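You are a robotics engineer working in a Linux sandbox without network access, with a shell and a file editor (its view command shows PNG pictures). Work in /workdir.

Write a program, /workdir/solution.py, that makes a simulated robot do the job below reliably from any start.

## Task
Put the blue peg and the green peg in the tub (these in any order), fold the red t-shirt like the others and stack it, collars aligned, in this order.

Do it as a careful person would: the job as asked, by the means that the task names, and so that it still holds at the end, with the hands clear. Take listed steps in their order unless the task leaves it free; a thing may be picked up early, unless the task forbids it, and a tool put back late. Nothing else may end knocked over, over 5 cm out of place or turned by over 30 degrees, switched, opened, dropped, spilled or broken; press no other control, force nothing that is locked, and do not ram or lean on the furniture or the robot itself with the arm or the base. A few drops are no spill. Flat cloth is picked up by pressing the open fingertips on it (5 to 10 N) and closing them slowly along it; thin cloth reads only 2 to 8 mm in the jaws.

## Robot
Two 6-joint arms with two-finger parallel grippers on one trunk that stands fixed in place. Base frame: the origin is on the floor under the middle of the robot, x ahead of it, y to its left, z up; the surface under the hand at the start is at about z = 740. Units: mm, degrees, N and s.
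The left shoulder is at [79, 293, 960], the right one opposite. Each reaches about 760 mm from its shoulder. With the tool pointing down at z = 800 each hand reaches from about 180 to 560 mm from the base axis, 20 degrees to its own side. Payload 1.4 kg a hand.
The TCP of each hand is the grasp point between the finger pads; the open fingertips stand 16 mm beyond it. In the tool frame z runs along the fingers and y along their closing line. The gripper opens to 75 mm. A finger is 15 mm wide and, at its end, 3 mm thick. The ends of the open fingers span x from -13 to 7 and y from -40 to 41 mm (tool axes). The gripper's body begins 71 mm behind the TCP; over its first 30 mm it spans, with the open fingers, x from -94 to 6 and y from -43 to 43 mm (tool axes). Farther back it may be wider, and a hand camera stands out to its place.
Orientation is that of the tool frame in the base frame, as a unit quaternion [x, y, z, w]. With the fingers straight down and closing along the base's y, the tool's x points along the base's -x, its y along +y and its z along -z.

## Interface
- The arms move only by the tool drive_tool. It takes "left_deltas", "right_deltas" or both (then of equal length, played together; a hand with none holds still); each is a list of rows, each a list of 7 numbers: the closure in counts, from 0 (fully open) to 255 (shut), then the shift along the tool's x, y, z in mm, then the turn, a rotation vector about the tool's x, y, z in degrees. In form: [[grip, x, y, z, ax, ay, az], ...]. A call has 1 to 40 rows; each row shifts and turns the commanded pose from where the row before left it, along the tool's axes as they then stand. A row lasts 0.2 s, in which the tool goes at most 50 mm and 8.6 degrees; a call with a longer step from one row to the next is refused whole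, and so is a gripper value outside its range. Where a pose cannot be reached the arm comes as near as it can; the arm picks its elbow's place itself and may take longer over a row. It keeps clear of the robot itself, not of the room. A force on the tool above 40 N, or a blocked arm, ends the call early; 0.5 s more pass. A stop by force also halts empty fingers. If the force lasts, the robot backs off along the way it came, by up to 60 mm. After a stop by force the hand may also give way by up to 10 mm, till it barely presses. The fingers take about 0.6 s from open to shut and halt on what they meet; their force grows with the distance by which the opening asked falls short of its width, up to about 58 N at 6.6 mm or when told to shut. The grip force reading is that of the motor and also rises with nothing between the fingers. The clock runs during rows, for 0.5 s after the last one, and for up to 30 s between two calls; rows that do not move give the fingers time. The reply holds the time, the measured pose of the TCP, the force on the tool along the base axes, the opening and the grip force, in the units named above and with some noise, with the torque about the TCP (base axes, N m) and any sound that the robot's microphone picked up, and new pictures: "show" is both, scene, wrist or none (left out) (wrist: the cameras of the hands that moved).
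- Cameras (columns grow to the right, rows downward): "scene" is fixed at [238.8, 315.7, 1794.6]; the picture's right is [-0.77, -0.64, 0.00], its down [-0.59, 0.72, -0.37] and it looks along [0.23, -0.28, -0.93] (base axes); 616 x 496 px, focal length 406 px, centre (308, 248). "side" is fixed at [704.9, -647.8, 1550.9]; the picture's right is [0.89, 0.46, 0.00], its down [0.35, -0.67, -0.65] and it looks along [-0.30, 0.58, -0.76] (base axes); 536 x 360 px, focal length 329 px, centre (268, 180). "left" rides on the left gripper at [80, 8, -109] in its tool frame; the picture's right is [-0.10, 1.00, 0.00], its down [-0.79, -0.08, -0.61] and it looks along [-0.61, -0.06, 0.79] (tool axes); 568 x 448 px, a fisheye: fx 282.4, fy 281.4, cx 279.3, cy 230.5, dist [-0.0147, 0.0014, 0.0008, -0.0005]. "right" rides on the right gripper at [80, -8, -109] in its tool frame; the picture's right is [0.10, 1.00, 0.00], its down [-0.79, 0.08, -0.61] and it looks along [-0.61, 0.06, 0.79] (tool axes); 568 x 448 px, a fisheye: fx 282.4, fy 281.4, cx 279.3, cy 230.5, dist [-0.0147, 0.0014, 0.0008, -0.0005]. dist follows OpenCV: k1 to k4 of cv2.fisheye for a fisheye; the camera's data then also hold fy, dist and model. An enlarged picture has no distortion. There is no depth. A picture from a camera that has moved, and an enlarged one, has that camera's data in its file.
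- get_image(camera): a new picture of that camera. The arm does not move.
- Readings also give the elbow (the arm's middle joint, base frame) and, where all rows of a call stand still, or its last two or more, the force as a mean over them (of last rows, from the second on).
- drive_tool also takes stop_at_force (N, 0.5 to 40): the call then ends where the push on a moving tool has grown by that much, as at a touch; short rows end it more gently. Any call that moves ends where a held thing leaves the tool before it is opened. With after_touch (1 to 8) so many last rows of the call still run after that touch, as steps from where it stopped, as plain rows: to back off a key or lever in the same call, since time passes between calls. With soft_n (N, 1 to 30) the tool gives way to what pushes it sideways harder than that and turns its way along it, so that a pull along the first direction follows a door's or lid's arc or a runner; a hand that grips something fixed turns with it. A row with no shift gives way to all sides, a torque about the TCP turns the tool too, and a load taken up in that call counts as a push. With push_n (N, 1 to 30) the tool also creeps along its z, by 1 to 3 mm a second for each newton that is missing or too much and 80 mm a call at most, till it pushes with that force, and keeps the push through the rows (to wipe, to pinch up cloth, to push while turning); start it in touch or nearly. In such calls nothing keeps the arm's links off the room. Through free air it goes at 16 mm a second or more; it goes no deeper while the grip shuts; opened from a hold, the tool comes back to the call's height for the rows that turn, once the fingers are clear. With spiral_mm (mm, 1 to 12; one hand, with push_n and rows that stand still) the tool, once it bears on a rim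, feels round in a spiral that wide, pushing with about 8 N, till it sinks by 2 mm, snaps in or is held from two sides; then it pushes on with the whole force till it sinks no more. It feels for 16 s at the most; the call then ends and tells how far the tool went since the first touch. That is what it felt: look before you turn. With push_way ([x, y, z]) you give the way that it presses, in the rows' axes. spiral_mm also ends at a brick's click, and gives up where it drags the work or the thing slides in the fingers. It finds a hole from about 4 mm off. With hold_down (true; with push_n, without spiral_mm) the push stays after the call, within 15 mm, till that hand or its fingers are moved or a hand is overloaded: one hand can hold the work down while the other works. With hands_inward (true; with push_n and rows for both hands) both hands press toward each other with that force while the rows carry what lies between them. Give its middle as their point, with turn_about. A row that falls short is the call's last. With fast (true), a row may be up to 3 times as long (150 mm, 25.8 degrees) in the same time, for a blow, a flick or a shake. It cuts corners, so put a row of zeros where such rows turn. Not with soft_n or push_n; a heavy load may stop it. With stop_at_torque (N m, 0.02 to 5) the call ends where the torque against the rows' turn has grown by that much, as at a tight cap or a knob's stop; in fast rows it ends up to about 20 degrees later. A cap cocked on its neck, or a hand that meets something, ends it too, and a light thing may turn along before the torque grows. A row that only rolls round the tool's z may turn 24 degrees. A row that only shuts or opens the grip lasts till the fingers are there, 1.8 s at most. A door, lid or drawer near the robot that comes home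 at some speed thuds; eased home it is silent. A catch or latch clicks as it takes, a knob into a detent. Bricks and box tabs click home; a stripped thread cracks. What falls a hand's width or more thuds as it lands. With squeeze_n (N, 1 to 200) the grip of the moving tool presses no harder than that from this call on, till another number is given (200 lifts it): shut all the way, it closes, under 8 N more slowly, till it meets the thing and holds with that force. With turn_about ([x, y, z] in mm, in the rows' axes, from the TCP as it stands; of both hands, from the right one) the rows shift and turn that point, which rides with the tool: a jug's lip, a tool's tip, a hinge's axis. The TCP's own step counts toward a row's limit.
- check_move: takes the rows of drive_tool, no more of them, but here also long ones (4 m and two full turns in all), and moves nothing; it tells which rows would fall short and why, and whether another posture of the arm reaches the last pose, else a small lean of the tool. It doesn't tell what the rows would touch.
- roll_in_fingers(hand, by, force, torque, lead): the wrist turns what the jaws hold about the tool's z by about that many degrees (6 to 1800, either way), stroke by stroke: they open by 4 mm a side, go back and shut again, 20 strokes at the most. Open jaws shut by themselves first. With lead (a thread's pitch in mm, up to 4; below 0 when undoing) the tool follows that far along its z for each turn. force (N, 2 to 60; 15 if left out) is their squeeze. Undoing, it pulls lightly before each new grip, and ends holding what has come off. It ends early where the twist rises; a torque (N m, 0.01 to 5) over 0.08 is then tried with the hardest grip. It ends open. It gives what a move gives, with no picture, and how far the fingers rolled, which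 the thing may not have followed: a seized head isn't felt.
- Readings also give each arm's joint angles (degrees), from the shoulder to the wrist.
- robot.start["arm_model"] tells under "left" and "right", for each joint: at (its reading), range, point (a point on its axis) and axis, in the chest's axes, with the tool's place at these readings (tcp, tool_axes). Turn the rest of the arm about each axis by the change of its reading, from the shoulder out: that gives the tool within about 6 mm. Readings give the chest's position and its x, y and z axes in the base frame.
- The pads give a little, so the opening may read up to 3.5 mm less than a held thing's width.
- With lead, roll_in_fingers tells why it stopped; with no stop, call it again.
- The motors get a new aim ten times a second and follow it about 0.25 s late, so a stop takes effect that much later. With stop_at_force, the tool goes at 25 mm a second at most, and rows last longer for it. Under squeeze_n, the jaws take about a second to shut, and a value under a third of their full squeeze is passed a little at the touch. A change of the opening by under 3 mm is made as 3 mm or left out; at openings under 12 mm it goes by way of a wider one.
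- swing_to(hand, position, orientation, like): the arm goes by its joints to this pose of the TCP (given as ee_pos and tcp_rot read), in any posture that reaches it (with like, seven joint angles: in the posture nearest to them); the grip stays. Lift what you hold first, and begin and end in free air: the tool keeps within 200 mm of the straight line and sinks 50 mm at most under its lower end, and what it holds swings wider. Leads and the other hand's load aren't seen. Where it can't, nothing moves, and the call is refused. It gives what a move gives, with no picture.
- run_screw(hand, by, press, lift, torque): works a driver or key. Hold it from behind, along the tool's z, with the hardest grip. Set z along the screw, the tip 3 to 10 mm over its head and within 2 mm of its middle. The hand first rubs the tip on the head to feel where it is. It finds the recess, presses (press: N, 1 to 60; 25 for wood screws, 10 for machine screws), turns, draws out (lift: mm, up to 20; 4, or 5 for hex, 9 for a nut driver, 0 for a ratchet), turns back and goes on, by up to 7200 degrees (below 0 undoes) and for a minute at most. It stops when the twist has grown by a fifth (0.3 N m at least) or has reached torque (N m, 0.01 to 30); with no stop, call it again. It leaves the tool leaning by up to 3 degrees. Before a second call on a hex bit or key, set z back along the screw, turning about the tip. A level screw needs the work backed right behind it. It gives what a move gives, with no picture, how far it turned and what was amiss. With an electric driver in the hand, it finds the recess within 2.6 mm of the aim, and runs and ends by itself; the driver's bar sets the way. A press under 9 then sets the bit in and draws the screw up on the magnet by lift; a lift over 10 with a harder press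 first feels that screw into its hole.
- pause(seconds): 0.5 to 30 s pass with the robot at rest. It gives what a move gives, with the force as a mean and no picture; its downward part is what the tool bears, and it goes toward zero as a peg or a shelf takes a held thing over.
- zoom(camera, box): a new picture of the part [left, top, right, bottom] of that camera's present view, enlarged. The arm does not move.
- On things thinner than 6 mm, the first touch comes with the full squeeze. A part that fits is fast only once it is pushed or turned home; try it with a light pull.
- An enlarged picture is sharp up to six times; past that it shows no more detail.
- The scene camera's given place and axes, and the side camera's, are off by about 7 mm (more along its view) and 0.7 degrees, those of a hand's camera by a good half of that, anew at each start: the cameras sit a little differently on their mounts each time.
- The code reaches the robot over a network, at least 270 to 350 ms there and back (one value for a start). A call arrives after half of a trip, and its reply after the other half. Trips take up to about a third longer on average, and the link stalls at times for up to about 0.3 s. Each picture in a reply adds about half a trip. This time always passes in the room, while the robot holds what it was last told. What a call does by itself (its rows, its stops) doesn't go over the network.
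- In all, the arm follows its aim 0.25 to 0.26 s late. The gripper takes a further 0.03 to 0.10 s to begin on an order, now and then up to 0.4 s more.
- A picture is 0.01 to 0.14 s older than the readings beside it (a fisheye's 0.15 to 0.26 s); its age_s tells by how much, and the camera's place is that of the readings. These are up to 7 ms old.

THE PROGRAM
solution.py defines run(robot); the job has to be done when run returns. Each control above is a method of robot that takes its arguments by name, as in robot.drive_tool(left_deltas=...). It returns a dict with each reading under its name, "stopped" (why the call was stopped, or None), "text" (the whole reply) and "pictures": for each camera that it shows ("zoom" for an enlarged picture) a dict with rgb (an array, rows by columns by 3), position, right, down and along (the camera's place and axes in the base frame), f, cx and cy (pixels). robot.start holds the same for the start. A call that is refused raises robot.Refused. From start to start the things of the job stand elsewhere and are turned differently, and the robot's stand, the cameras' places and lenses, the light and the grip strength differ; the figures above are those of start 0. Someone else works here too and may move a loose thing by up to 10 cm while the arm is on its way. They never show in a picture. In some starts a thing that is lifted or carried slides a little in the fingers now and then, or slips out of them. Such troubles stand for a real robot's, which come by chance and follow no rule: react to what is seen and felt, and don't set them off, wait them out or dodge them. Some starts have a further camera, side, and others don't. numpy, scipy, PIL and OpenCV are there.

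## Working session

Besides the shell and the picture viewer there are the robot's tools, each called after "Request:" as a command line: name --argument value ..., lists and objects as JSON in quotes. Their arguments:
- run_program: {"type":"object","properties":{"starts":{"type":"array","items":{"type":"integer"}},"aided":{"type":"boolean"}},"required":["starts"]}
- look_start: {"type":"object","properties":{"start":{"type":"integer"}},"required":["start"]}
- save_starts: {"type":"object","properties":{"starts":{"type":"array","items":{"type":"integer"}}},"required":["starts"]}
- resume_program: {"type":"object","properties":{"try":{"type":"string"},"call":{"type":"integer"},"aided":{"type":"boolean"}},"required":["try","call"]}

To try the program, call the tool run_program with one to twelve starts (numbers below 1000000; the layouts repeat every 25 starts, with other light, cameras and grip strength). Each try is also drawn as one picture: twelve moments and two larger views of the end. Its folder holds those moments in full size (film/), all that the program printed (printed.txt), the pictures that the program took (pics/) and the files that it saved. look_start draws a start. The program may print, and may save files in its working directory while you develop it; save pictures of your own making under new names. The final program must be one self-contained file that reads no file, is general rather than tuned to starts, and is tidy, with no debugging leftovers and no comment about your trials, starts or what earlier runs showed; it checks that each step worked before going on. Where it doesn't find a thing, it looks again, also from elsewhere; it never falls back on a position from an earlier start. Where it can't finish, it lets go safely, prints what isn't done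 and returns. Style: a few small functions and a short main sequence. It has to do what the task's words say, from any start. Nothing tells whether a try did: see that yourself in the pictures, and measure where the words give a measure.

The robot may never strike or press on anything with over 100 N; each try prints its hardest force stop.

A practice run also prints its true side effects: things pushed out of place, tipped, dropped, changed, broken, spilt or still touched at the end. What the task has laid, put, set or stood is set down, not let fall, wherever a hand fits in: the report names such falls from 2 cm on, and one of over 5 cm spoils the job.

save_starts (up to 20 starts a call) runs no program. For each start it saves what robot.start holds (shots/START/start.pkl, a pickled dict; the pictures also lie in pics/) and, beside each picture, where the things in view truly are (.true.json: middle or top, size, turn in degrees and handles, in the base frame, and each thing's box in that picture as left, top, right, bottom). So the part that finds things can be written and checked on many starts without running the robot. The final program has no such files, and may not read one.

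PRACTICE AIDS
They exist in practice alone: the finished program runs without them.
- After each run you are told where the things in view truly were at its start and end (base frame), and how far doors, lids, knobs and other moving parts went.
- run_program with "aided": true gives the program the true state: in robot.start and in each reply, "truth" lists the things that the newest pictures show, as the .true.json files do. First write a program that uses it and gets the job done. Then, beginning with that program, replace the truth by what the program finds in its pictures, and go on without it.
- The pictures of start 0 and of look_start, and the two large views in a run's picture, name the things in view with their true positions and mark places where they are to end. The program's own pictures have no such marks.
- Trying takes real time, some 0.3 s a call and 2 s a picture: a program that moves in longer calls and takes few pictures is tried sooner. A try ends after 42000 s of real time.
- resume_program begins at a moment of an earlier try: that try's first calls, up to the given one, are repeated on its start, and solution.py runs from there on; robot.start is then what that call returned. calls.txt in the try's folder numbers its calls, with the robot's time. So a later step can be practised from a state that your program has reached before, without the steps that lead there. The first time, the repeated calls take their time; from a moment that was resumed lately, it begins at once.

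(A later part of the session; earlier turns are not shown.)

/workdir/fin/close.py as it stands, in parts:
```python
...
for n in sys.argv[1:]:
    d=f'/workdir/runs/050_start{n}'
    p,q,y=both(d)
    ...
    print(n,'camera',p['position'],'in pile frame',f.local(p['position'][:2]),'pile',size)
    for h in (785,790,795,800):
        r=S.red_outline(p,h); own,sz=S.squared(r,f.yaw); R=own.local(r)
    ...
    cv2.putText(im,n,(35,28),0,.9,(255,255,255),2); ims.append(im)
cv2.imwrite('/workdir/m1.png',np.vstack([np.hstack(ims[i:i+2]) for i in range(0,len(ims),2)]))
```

View /workdir/m1.png

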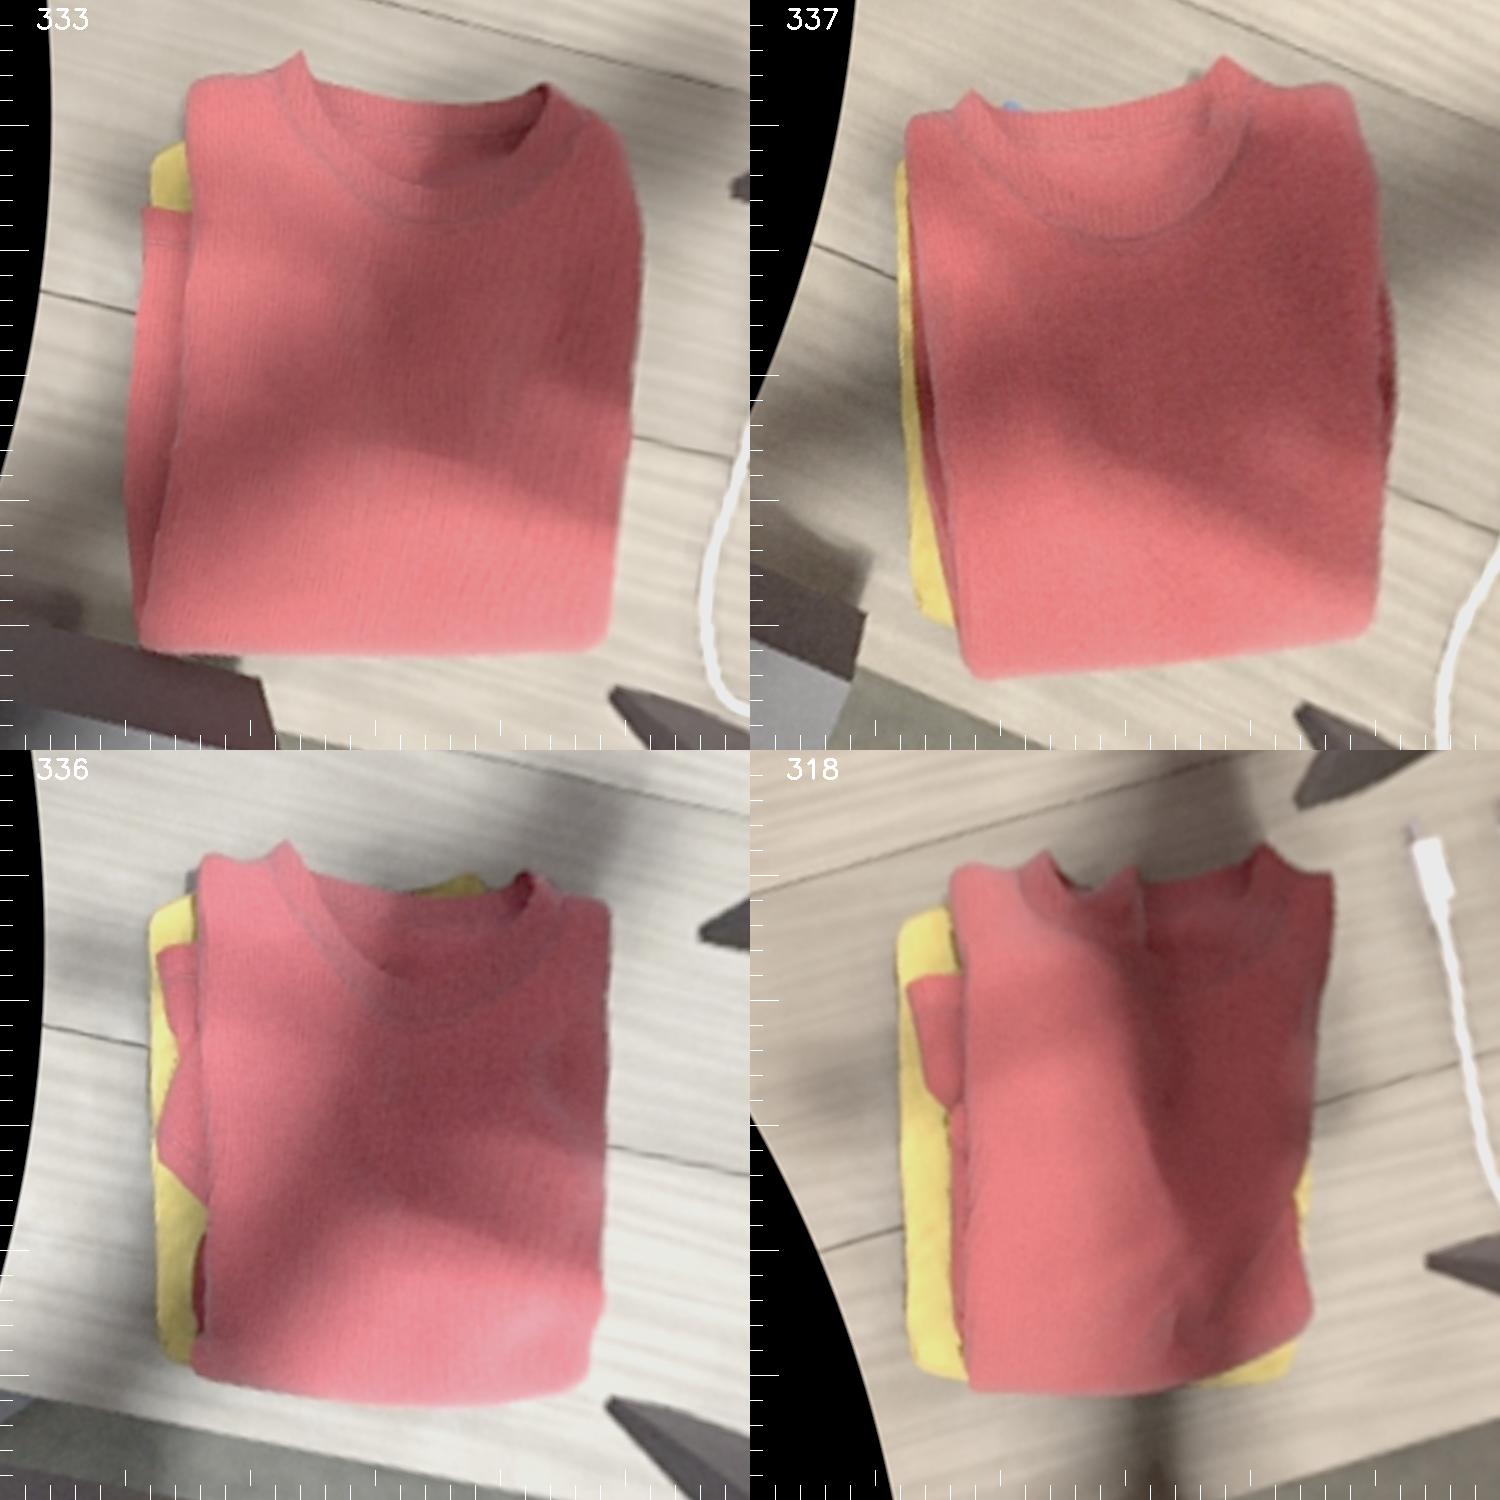

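```bash
cd /workdir/runs; for d in 050_* 049_* 048_* 047_* 046_* 045_* 043_* 042_* 041_* 040_*; do [ -d $d ] && echo "$d  first $(find $d -type f -printf '%TT %Td\n' | sort -k2,2n -k1,1 | head -1 | cut -c1-8)  last $(find $d -type f -printf '%TT %Td\n' | sort -k2,2n -k1,1 | tail -1 | cut -c1-8) calls $(wc -l < $d/calls.txt)"; done; nproc; uptime
```

```text
050_start318  first 00:00:00  last 20:59:35 calls 192
050_start320  first 00:00:00  last 20:58:00 calls 190
050_start333  first 00:00:00  last 20:54:11 calls 192
050_start334  first 00:00:00  last 20:56:03 calls 194
050_start335  first 00:00:00  last 20:55:22 calls 192
050_start336  first 00:00:00  last 20:58:32 calls 198
050_start337  first 00:00:00  last 20:59:35 calls 194
050_start338  first 00:00:00  last 20:58:48 calls 191
050_start339  first 00:00:00  last 20:57:06 calls 189
050_start340  first 00:00:00  last 20:58:35 calls 199
050_start341  first 00:00:00  last 20:58:15 calls 200
050_start342  first 00:00:00  last 20:51:05 calls 190
049_start327  first 00:00:00  last 19:25:34 calls 124
048_start318  first 00:00:00  last 19:01:33 calls 424
047_start320  first 00:00:00  last 18:53:22 calls 205
046_start327  first 00:00:00  last 18:04:40 calls 76
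045_start318  first 00:00:00  last 17:53:46 calls 86
043_start320  first 00:00:00  last 15:02:15 calls 22
042_start318  first 00:00:00  last 14:59:50 calls 65
042_start320  first 00:00:00  last 14:59:58 calls 65
041_start300  first 00:00:00  last 14:45:53 calls 97
041_start318  first 00:00:00  last 14:45:50 calls 97
041_start320  first 00:00:00  last 14:45:46 calls 97
041_start331  first 00:00:00  last 14:45:55 calls 97
2
 00:46:07 up 2 days,  5:07,  0 users,  load average: 0.06, 0.02, 0.00
```

Request:
save_starts --starts '[333]'

```text
shots/333: start.pkl, pics/000_scene.true.json, pics/000_right.true.json, pics/000_left.true.json, pics/000_side.true.json
```

```bash
cd /workdir/runs; for r in $(ls | cut -d_ -f1 | sort -u | tail -32); do n=$(ls -d ${r}_* | wc -l); echo "$r n=$n end $(find ${r}_* -type f -printf '%TY-%Tm-%Td %TH:%TM\n' | sort | tail -1) calls $(cat ${r}_*/calls.txt | wc -l)"; done; ls -la --time-style=full-iso /workdir/fin/v*/final.py /workdir/fin/tail327.py /workdir/fin/mkres.py
```

```text
017 n=12 end 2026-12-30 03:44 calls 2031
018 n=1 end 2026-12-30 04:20 calls 40
019 n=12 end 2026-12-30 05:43 calls 1275
020 n=1 end 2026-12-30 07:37 calls 13
021 n=1 end 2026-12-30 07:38 calls 13
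022 n=12 end 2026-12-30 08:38 calls 1305
023 n=12 end 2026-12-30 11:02 calls 2224
024 n=12 end 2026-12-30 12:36 calls 2258
025 n=12 end 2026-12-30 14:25 calls 2289
026 n=12 end 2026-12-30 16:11 calls 2140
027 n=12 end 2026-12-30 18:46 calls 2221
028 n=12 end 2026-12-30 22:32 calls 2229
029 n=12 end 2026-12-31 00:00 calls 2376
030 n=1 end 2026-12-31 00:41 calls 188
032 n=1 end 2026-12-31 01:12 calls 187
033 n=1 end 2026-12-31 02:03 calls 183
034 n=12 end 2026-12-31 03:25 calls 2246
035 n=12 end 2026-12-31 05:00 calls 1748
036 n=1 end 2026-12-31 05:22 calls 15
037 n=1 end 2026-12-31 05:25 calls 116
038 n=12 end 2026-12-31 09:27 calls 2159
039 n=12 end 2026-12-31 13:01 calls 2263
041 n=4 end 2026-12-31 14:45 calls 388
042 n=2 end 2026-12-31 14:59 calls 130
043 n=1 end 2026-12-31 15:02 calls 22
044 n=12 end 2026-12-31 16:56 calls 2244
045 n=1 end 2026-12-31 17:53 calls 86
046 n=1 end 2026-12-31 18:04 calls 76
047 n=1 end 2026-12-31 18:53 calls 205
048 n=1 end 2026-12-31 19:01 calls 424
049 n=1 end 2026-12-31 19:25 calls 124
050 n=12 end 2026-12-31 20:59 calls 2321
-rw-r--r-- 1 agent agent   974 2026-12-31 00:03:24.223179346 +0000 /workdir/fin/mkres.py
-rw-r--r-- 1 agent agent  3466 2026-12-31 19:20:09.216093023 +0000 /workdir/fin/tail327.py
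-rw-r--r-- 1 agent agent 63963 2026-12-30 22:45:36.080710412 +0000 /workdir/fin/v1/final.py
-rw-r--r-- 1 agent agent 65369 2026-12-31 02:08:48.342222880 +0000 /workdir/fin/v2/final.py
-rw-r--r-- 1 agent agent 65872 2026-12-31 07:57:10.615415078 +0000 /workdir/fin/v3/final.py
-rw-r--r-- 1 agent agent 66469 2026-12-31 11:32:02.883756286 +0000 /workdir/fin/v4/final.py
-rw-r--r-- 1 agent agent 67773 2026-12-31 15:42:38.093249171 +0000 /workdir/fin/v5/final.py
-rw-r--r-- 1 agent agent 69914 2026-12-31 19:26:44.985297746 +0000 /workdir/fin/v6/final.py
```

Request:
run_program --starts '[343,344,345,346,347,348]'

```text
start 343: the program ran to its end; ended at 448 s after 190 calls; force stops 0; side effects: none; picture: runs/052_start343/film.png
truly, at the start (base frame, mm): blue peg middle [518.0, 447.0, 747.0], turned 166.0 degrees; peg tub top [710.0, -178.0, 744.0], turned -81.0 degrees; green peg middle [384.0, 469.0, 747.0], turned 164.0 degrees; red t-shirt middle [482.0, 82.0, 742.0], its own corners (two of the hem, then the upper outer ends) [[701.0, 265.0, 742.0], [725.0, -68.0, 742.0], [386.0, -179.0, 743.0], [349.0, 325.0, 743.0]], the middle of its top edge [280.0, 67.0, 742.0], 100% lying open; black key stem middle [370.0, 895.0, 764.0], turned -90.0 degrees; brass contact rail middle [435.0, 877.0, 755.0], turned -90.0 degrees; black key stem middle [370.0, 930.0, 764.0], turned -90.0 degrees; folded yellow t-shirt middle [355.0, -360.0, 771.0], turned -108.0 degrees; folded blue t-shirt middle [361.0, -369.0, 750.0], turned -110.0 degrees; black key stem middle [370.0, 965.0, 764.0], turned -90.0 degrees
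truly, at the end (base frame, mm): blue peg middle [741.0, -184.0, 751.0], turned 87.0 degrees; peg tub top [710.0, -178.0, 744.0], turned -81.0 degrees; green peg middle [733.0, -189.0, 766.0], turned 107.0 degrees; red t-shirt middle [340.0, -354.0, 795.0], its own corners (two of the hem, then the upper outer ends) [[406.0, -378.0, 791.0], [413.0, -396.0, 790.0], [383.0, -306.0, 801.0], [369.0, -273.0, 786.0]], the middle of its top edge [450.0, -381.0, 783.0], 25% lying open; white test lead middle [312.0, -564.0, 743.0]; red test lead middle [312.0, -666.0, 743.0]; folded yellow t-shirt middle [354.0, -357.0, 771.0], turned -107.0 degrees; white test plug middle [430.0, -588.0, 746.0], turned -90.0 degrees; white test plug middle [430.0, -540.0, 746.0], turned -90.0 degrees; red test plug middle [430.0, -642.0, 746.0], turned -90.0 degrees; folded blue t-shirt middle [361.0, -367.0, 750.0], turned -110.0 degrees; red test plug middle [430.0, -690.0, 746.0], turned -90.0 degrees; brown test plug middle [431.0, -744.0, 746.0], turned -90.0 degrees
done: blue peg into the tub
done: green peg into the tub
done: fold the red t-shirt
overhang at the crease, right, collar and left edges (mm): [1. 0. 3. 1.]
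done: stack it neatly

start 344: the program ran to its end; ended at 467 s after 190 calls; force stops 0; side effects: none; picture: runs/052_start344/film.png
truly, at the start (base frame, mm): blue peg middle [393.0, 198.0, 747.0], turned 171.0 degrees; peg tub top [591.0, -418.0, 744.0], turned -65.0 degrees; green peg middle [504.0, 320.0, 747.0], turned -8.0 degrees; red t-shirt middle [406.0, -68.0, 742.0], its own corners (two of the hem, then the upper outer ends) [[612.0, 130.0, 742.0], [659.0, -200.0, 742.0], [328.0, -334.0, 743.0], [257.0, 166.0, 743.0]], the middle of its top edge [205.0, -96.0, 742.0], 100% lying open; folded yellow t-shirt middle [299.0, -457.0, 771.0], turned -73.0 degrees; folded blue t-shirt middle [312.0, -457.0, 750.0], turned -76.0 degrees
truly, at the end (base frame, mm): blue peg middle [604.0, -409.0, 751.0], turned 96.0 degrees; peg tub top [591.0, -418.0, 744.0], turned -65.0 degrees; green peg middle [604.0, -415.0, 766.0], turned 85.0 degrees; red t-shirt middle [293.0, -464.0, 793.0], its own corners (two of the hem, then the upper outer ends) [[351.0, -410.0, 790.0], [353.0, -472.0, 790.0], [370.0, -471.0, 786.0], [349.0, -497.0, 797.0]], the middle of its top edge [407.0, -420.0, 783.0], 29% lying open; folded yellow t-shirt middle [299.0, -457.0, 771.0], turned -73.0 degrees; white test lead middle [262.0, -714.0, 743.0]; folded blue t-shirt middle [312.0, -457.0, 750.0], turned -76.0 degrees; red test lead middle [262.0, -816.0, 743.0]; white test plug middle [380.0, -690.0, 746.0], turned -90.0 degrees; white test plug middle [380.0, -738.0, 746.0], turned -90.0 degrees; red test plug middle [380.0, -792.0, 746.0], turned -90.0 degrees; red test plug middle [380.0, -840.0, 746.0], turned -90.0 degrees
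done: blue peg into the tub
done: green peg into the tub
done: fold the red t-shirt
overhang at the crease, right, collar and left edges (mm): [ 3.  9. 12.  4.]
done: stack it neatly

start 345: the program ran to its end; ended at 472 s after 201 calls; force stops 0; side effects: none; picture: runs/052_start345/film.png
truly, at the start (base frame, mm): blue peg middle [350.0, 427.0, 747.0], turned 121.0 degrees; peg tub top [555.0, -299.0, 744.0], turned -53.0 degrees; green peg middle [516.0, 455.0, 747.0], turned -161.0 degrees; red t-shirt middle [396.0, 93.0, 742.0], its own corners (two of the hem, then the upper outer ends) [[596.0, 296.0, 742.0], [652.0, -32.0, 742.0], [326.0, -175.0, 743.0], [240.0, 322.0, 743.0]], the middle of its top edge [196.0, 58.0, 742.0], 100% lying open; folded yellow t-shirt middle [280.0, -342.0, 771.0], turned -93.0 degrees; folded blue t-shirt middle [290.0, -353.0, 750.0], turned -95.0 degrees; tub middle [555.0, -299.0, 765.0], turned -53.0 degrees
truly, at the end (base frame, mm): blue peg middle [542.0, -290.0, 751.0], turned -71.0 degrees; peg tub top [555.0, -299.0, 744.0], turned -53.0 degrees; green peg middle [566.0, -289.0, 753.0], turned 107.0 degrees; red t-shirt middle [266.0, -349.0, 796.0], its own corners (two of the hem, then the upper outer ends) [[334.0, -335.0, 791.0], [316.0, -354.0, 793.0], [305.0, -286.0, 808.0], [282.0, -288.0, 788.0]], the middle of its top edge [389.0, -359.0, 783.0], 26% lying open; white test lead middle [262.0, -564.0, 743.0]; red test lead middle [262.0, -666.0, 743.0]; white test plug middle [380.0, -588.0, 746.0], turned -90.0 degrees; white test plug middle [380.0, -540.0, 746.0], turned -90.0 degrees; red test plug middle [380.0, -642.0, 746.0], turned -90.0 degrees; folded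 yellow t-shirt middle [280.0, -342.0, 771.0], turned -92.0 degrees; red test plug middle [380.0, -690.0, 746.0], turned -90.0 degrees; folded blue t-shirt middle [290.0, -353.0, 750.0], turned -95.0 degrees; brown test plug middle [381.0, -744.0, 746.0], turned -90.0 degrees
done: blue peg into the tub
done: green peg into the tub
done: fold the red t-shirt
overhang at the crease, right, collar and left edges (mm): [  5.  11.   9. -14.]
done: stack it neatly

start 346: the program ran to its end; ended at 442 s after 190 calls; force stops 0; side effects: none; picture: runs/052_start346/film.png
truly, at the start (base frame, mm): blue peg middle [402.0, 519.0, 747.0], turned 45.0 degrees; peg tub top [629.0, -254.0, 744.0], turned -98.0 degrees; green peg middle [505.0, 484.0, 747.0], turned 111.0 degrees; red t-shirt middle [407.0, 136.0, 742.0], its own corners (two of the hem, then the upper outer ends) [[631.0, 313.0, 742.0], [646.0, -20.0, 742.0], [304.0, -122.0, 743.0], [281.0, 383.0, 743.0]], the middle of its top edge [204.0, 127.0, 742.0], 100% lying open; folded yellow t-shirt middle [354.0, -241.0, 771.0], turned -94.0 degrees; folded blue t-shirt middle [364.0, -253.0, 750.0], turned -97.0 degrees; black key stem middle [370.0, 945.0, 764.0], turned -90.0 degrees; brass contact rail middle [435.0, 927.0, 755.0], turned -90.0 degrees; black key stem middle [370.0, 980.0, 764.0], turned -90.0 degrees
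truly, at the end (base frame, mm): blue peg middle [654.0, -263.0, 751.0], turned 73.0 degrees; peg tub top [629.0, -254.0, 744.0], turned -98.0 degrees; green peg middle [613.0, -251.0, 753.0], turned 68.0 degrees; red t-shirt middle [342.0, -237.0, 795.0], its own corners (two of the hem, then the upper outer ends) [[412.0, -219.0, 791.0], [397.0, -240.0, 795.0], [384.0, -182.0, 807.0], [340.0, -156.0, 783.0]], the middle of its top edge [457.0, -255.0, 784.0], 25% lying open; red test lead middle [312.0, -616.0, 743.0]; white test lead middle [312.0, -514.0, 743.0]; red test plug middle [430.0, -592.0, 746.0], turned -90.0 degrees; white test plug middle [430.0, -538.0, 746.0], turned -90.0 degrees; red test plug middle [430.0, -640.0, 746.0], turned -90.0 degrees; white test plug middle [430.0, -490.0, 746.0], turned -90.0 degrees; brown test plug middle [431.0, -694.0, 746.0], turned -90.0 degrees
done: blue peg into the tub
done: green peg into the tub
done: fold the red t-shirt
overhang at the crease, right, collar and left edges (mm): [3. 1. 9. 5.]
done: stack it neatly

start 347: the program ran to its end; ended at 451 s after 190 calls; force stops 0; side effects: none; picture: runs/052_start347/film.png
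truly, at the start (base frame, mm): blue peg middle [430.0, 264.0, 747.0], turned -144.0 degrees; peg tub top [608.0, -431.0, 744.0], turned -124.0 degrees; green peg middle [561.0, 326.0, 747.0], turned 49.0 degrees; red t-shirt middle [471.0, 24.0, 742.0], its own corners (two of the hem, then the upper outer ends) [[676.0, 222.0, 742.0], [724.0, -108.0, 742.0], [393.0, -242.0, 743.0], [321.0, 257.0, 743.0]], the middle of its top edge [270.0, -5.0, 742.0], 100% lying open; black key stem middle [370.0, 795.0, 764.0], turned -90.0 degrees; brass contact rail middle [435.0, 777.0, 755.0], turned -90.0 degrees; folded yellow t-shirt middle [369.0, -374.0, 771.0], turned -94.0 degrees; black key stem middle [370.0, 830.0, 764.0], turned -90.0 degrees; folded blue t-shirt middle [378.0, -386.0, 750.0], turned -96.0 degrees; black key stem middle [370.0, 865.0, 764.0], turned -90.0 degrees; black key stem middle [370.0, 900.0, 764.0], turned -90.0 degrees
truly, at the end (base frame, mm): blue peg middle [621.0, -444.0, 751.0], turned -128.0 degrees; peg tub top [608.0, -431.0, 744.0], turned -124.0 degrees; green peg middle [620.0, -441.0, 766.0], turned 70.0 degrees; red t-shirt middle [359.0, -371.0, 796.0], its own corners (two of the hem, then the upper outer ends) [[430.0, -353.0, 786.0], [415.0, -376.0, 792.0], [414.0, -329.0, 813.0], [417.0, -296.0, 797.0]], the middle of its top edge [477.0, -389.0, 783.0], 26% lying open; white test lead middle [312.0, -664.0, 743.0]; red test lead middle [312.0, -766.0, 743.0]; folded yellow t-shirt middle [368.0, -373.0, 771.0], turned -93.0 degrees; white test plug middle [430.0, -640.0, 746.0], turned -90.0 degrees; white test plug middle [430.0, -688.0, 746.0], turned -90.0 degrees; folded blue t-shirt middle [378.0, -385.0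, 750.0], turned -96.0 degrees; red test plug middle [430.0, -742.0, 746.0], turned -90.0 degrees; red test plug middle [430.0, -790.0, 746.0], turned -90.0 degrees
done: blue peg into the tub
done: green peg into the tub
done: fold the red t-shirt
overhang at the crease, right, collar and left edges (mm): [ 1. 10. 10. -1.]
done: stack it neatly

start 348: the program ran to its end; ended at 462 s after 190 calls; force stops 0; side effects: none; picture: runs/052_start348/film.png
truly, at the start (base frame, mm): blue peg middle [280.0, 345.0, 747.0], turned 109.0 degrees; peg tub top [630.0, -328.0, 744.0], turned -129.0 degrees; green peg middle [563.0, 330.0, 747.0], turned -130.0 degrees; red t-shirt middle [455.0, -7.0, 742.0], its own corners (two of the hem, then the upper outer ends) [[658.0, 193.0, 742.0], [709.0, -136.0, 742.0], [380.0, -274.0, 743.0], [303.0, 225.0, 743.0]], the middle of its top edge [255.0, -38.0, 742.0], 100% lying open; black key stem middle [370.0, 795.0, 764.0], turned -90.0 degrees; folded yellow t-shirt middle [332.0, -420.0, 771.0], turned -101.0 degrees; brass contact rail middle [435.0, 777.0, 755.0], turned -90.0 degrees; folded blue t-shirt middle [340.0, -434.0, 750.0], turned -103.0 degrees; black key stem middle [370.0, 830.0, 764.0], turned -90.0 degrees
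truly, at the end (base frame, mm): blue peg middle [641.0, -346.0, 751.0], turned 58.0 degrees; peg tub top [630.0, -328.0, 744.0], turned -129.0 degrees; green peg middle [618.0, -326.0, 753.0], turned -122.0 degrees; red t-shirt middle [315.0, -420.0, 796.0], its own corners (two of the hem, then the upper outer ends) [[386.0, -423.0, 790.0], [382.0, -441.0, 785.0], [352.0, -374.0, 807.0], [354.0, -341.0, 792.0]], the middle of its top edge [425.0, -449.0, 783.0], 25% lying open; white test lead middle [312.0, -664.0, 743.0]; folded yellow t-shirt middle [330.0, -415.0, 771.0], turned -101.0 degrees; folded blue t-shirt middle [339.0, -428.0, 750.0], turned -103.0 degrees; red test lead middle [312.0, -766.0, 743.0]; white test plug middle [430.0, -640.0, 746.0], turned -90.0 degrees; white test plug middle [430.0, -688.0, 746.0], turned -90.0 degrees; red test plug middle [430.0, -742.0, 746.0], turned -90.0 degrees; red test plug middle [430.0, -790.0, 746.0], turned -90.0 degrees
done: blue peg into the tub
done: green peg into the tub
done: fold the red t-shirt
overhang at the crease, right, collar and left edges (mm): [ 7.  8.  1. -4.]
done: stack it neatly
```

```bash
cd /workdir/fin; cmp v6/final.py ../solution.py && echo same; python3 measure.py 052; sed -i 's#/050_start#/052_start#; s#ims\[i:i+2\]) for i in range(0,len(ims),2)#ims[i:i+3]) for i in range(0,len(ims),3)#; s#for h in (785,790,795,800)#for h in (793,)#' close.py; python3 close.py 343 344 345 346 347 348
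```

```text
same
343 pile [219. 179.] red [225. 181.] over rear/right/front/left [4. 2. 2. 1.] yaw 3 L [71. 76. 90. 82. 85. 88.] R [86. 88. 91. 91. 89. 82.]
344 pile [216. 178.] red [235. 194.] over rear/right/front/left [ 4. 11. 14.  5.] yaw -1 L [80. 91. 92. 89. 90. 89.] R [94. 99. 99. 98. 99. 97.]
345 pile [223. 186.] red [240. 179.] over rear/right/front/left [  6.  10.  11. -17.] yaw 1 L [74. 72. 70. 76. 68. 75.] R [ 99.  97. 100. 103.  99.  95.]
346 pile [214. 177.] red [229. 184.] over rear/right/front/left [ 3.  1. 11.  6.] yaw -1 L [76. 76. 93. 83. 80. 73.] R [79. 88. 89. 89. 88. 88.]
347 pile [221. 178.] red [233. 188.] over rear/right/front/left [ 0. 13. 12. -2.] yaw -4 L [86. 80. 76. 82. 75. 77.] R [ 74.  83.  92.  96.  99. 101.]
348 pile [220. 183.] red [230. 187.] over rear/right/front/left [ 8.  6.  2. -2.] yaw 4 L [68. 67. 83. 84. 75. 78.] R [96. 96. 97. 92. 92. 91.]
343 camera [ 339. -282. 1116.] in pile frame [-33.  64.] pile [219. 179.]
  h 793 own box [222. 183.] minus pile [3. 4.] widths [156. 163. 164. 165. 167. 181. 179. 173. 171. 173. 170. 168. 168.] lengths [196. 210. 218. 212. 210. 208. 209. 210. 211. 220. 213.]
344 camera [ 288. -371. 1113.] in pile frame [24. 69.] pile [216. 178.]
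  h 793 own box [234. 193.] minus pile [17. 15.] widths [177. 182. 188. 192. 192. 191. 189. 189. 186. 186. 189. 186. 184.] lengths [219. 220. 230. 230. 228. 227. 225. 224. 223. 229. 219.]
345 camera [ 256. -263. 1115.] in pile frame [-46.  93.] pile [223. 186.]
  h 793 own box [239. 180.] minus pile [17. -6.] widths [173. 171. 170. 166. 167. 170. 172. 173. 178. 167. 167. 170. 167.] lengths [221. 230. 231. 225. 229. 226. 226. 227. 232. 234. 221.]
346 camera [ 337. -156. 1113.] in pile frame [-21.  87.] pile [214. 177.]
  h 793 own box [228. 184.] minus pile [13.  7.] widths [154. 161. 165. 166. 183. 183. 180. 176. 172. 173. 159. 160. 162.] lengths [208. 208. 193. 211. 211. 213. 215. 218. 226. 219. 214.]
347 camera [ 364. -294. 1117.] in pile frame [-6. 60.] pile [221. 178.]
  h 793 own box [231. 185.] minus pile [10.  7.] widths [160. 161. 160. 163. 166. 167. 169. 174. 183. 178. 175. 178. 180.] lengths [209. 218. 222. 219. 219. 219. 220. 222. 229. 228. 220.]
348 camera [ 312. -338. 1110.] in pile frame [-42.  89.] pile [220. 183.]
  h 793 own box [230. 185.] minus pile [10.  2.] widths [162. 166. 165. 164. 165. 166. 177. 178. 182. 178. 166. 168. 168.] lengths [217. 217. 215. 212. 213. 214. 217. 226. 220. 215. 213.]
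```

View /workdir/m1.png

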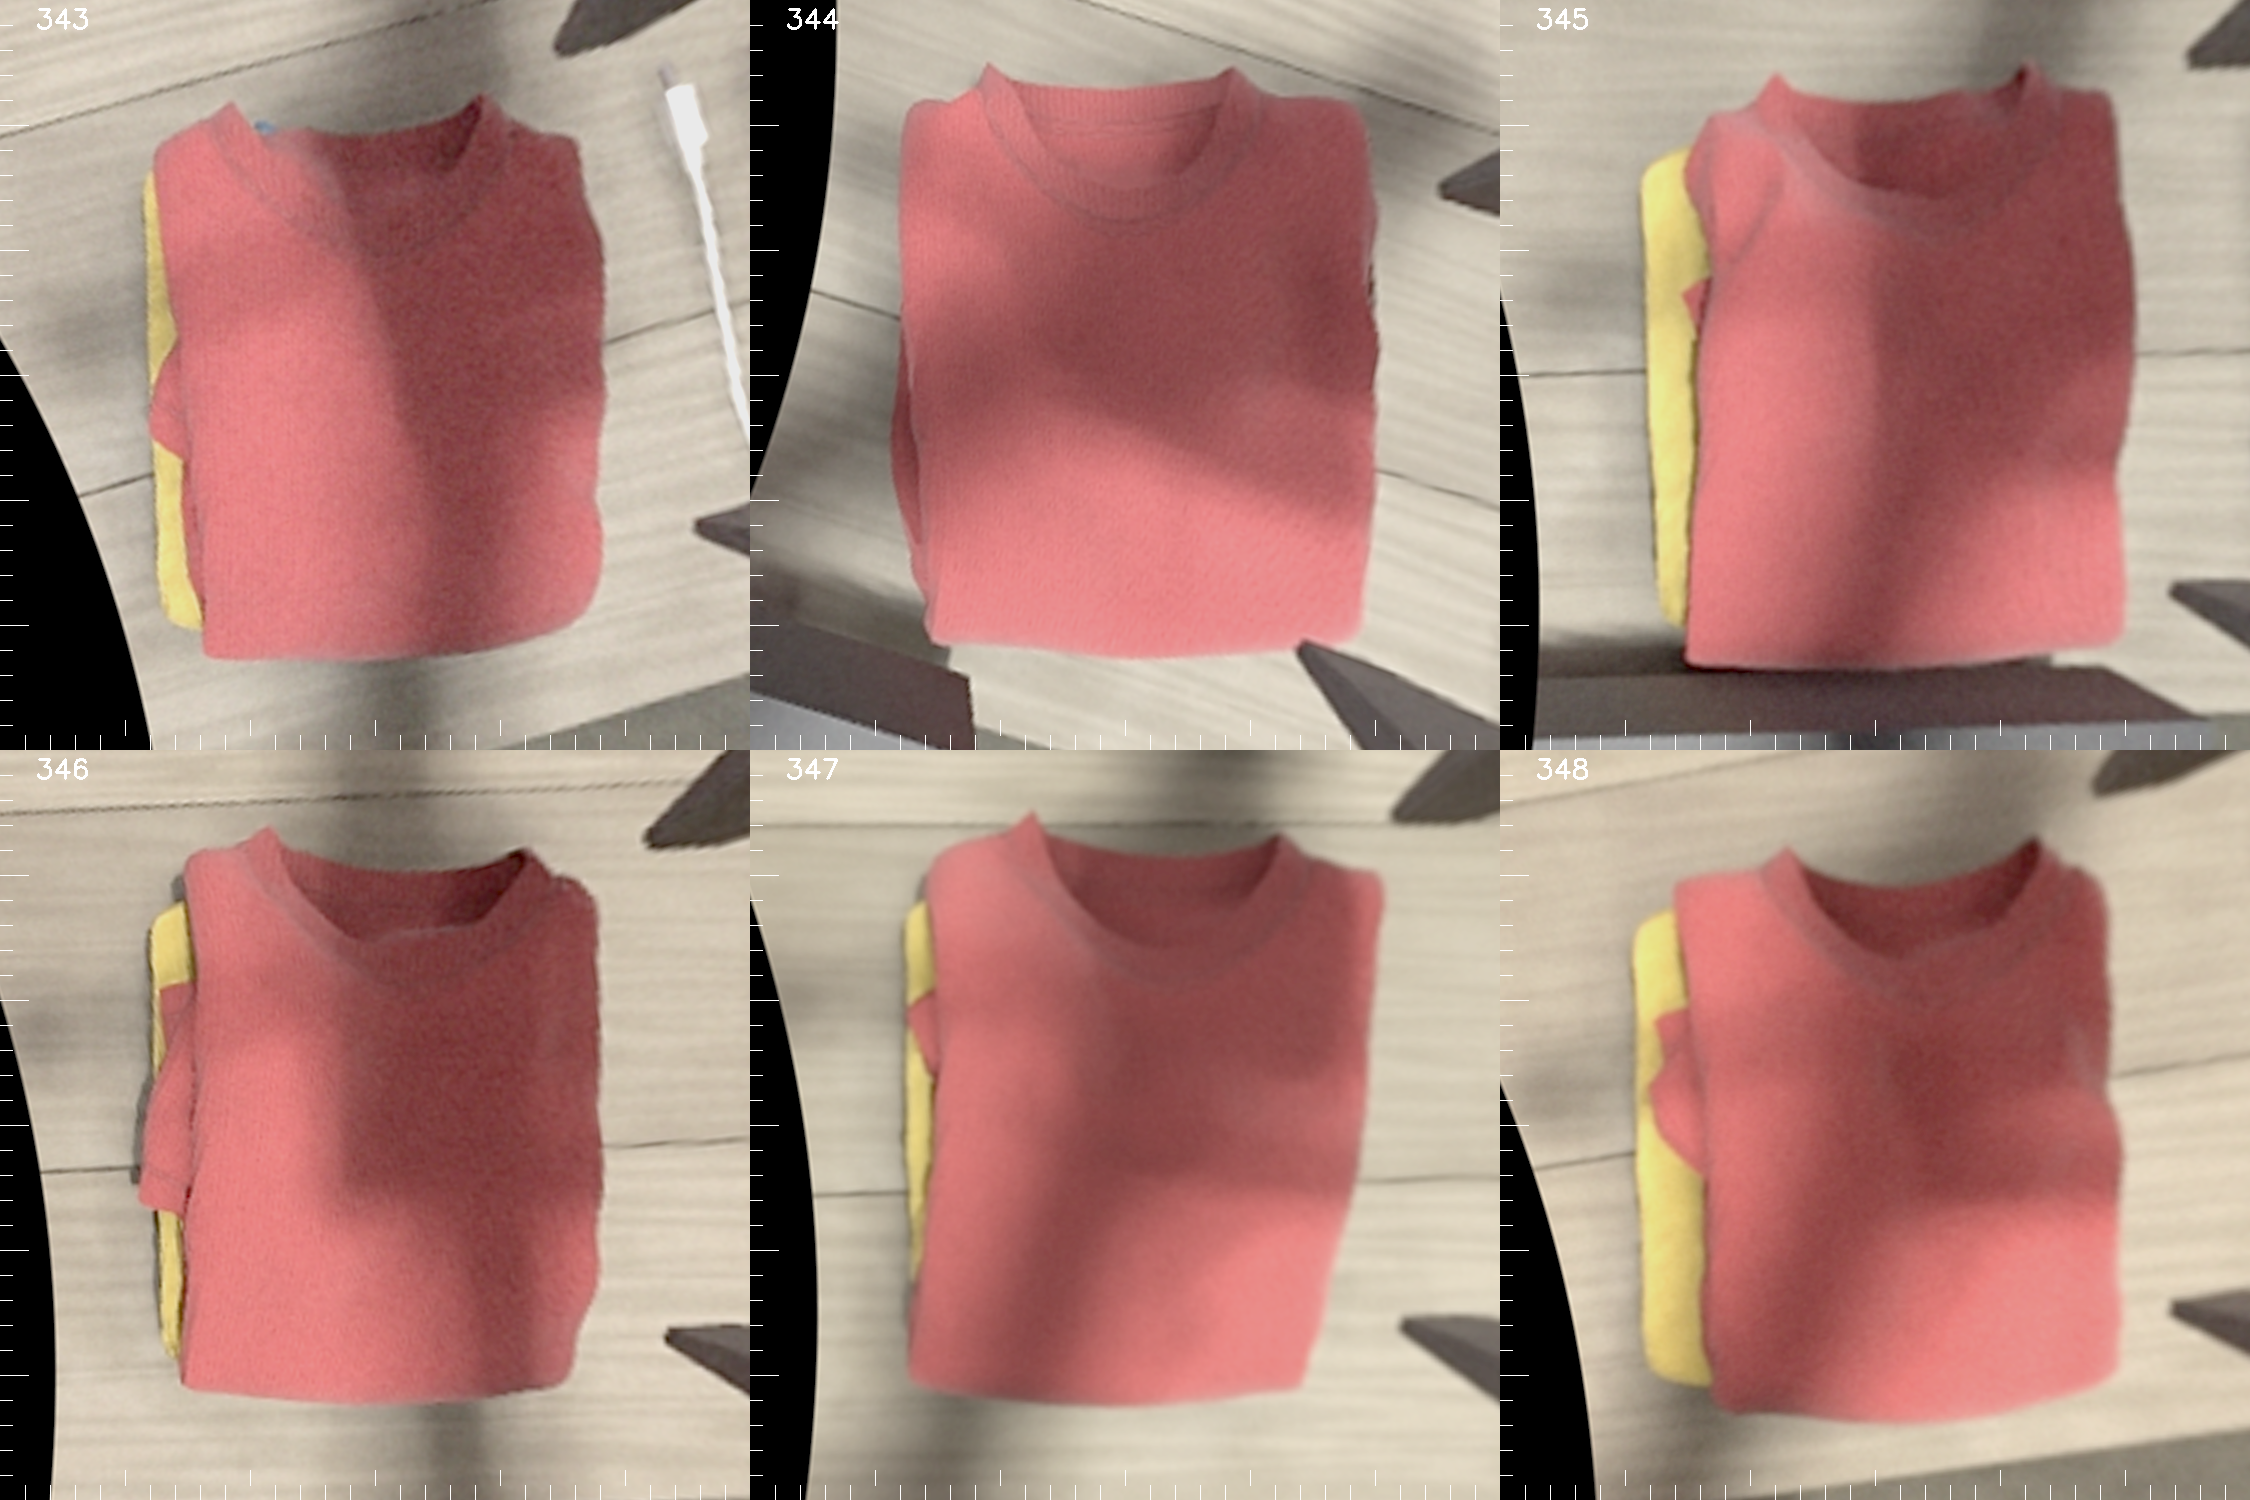

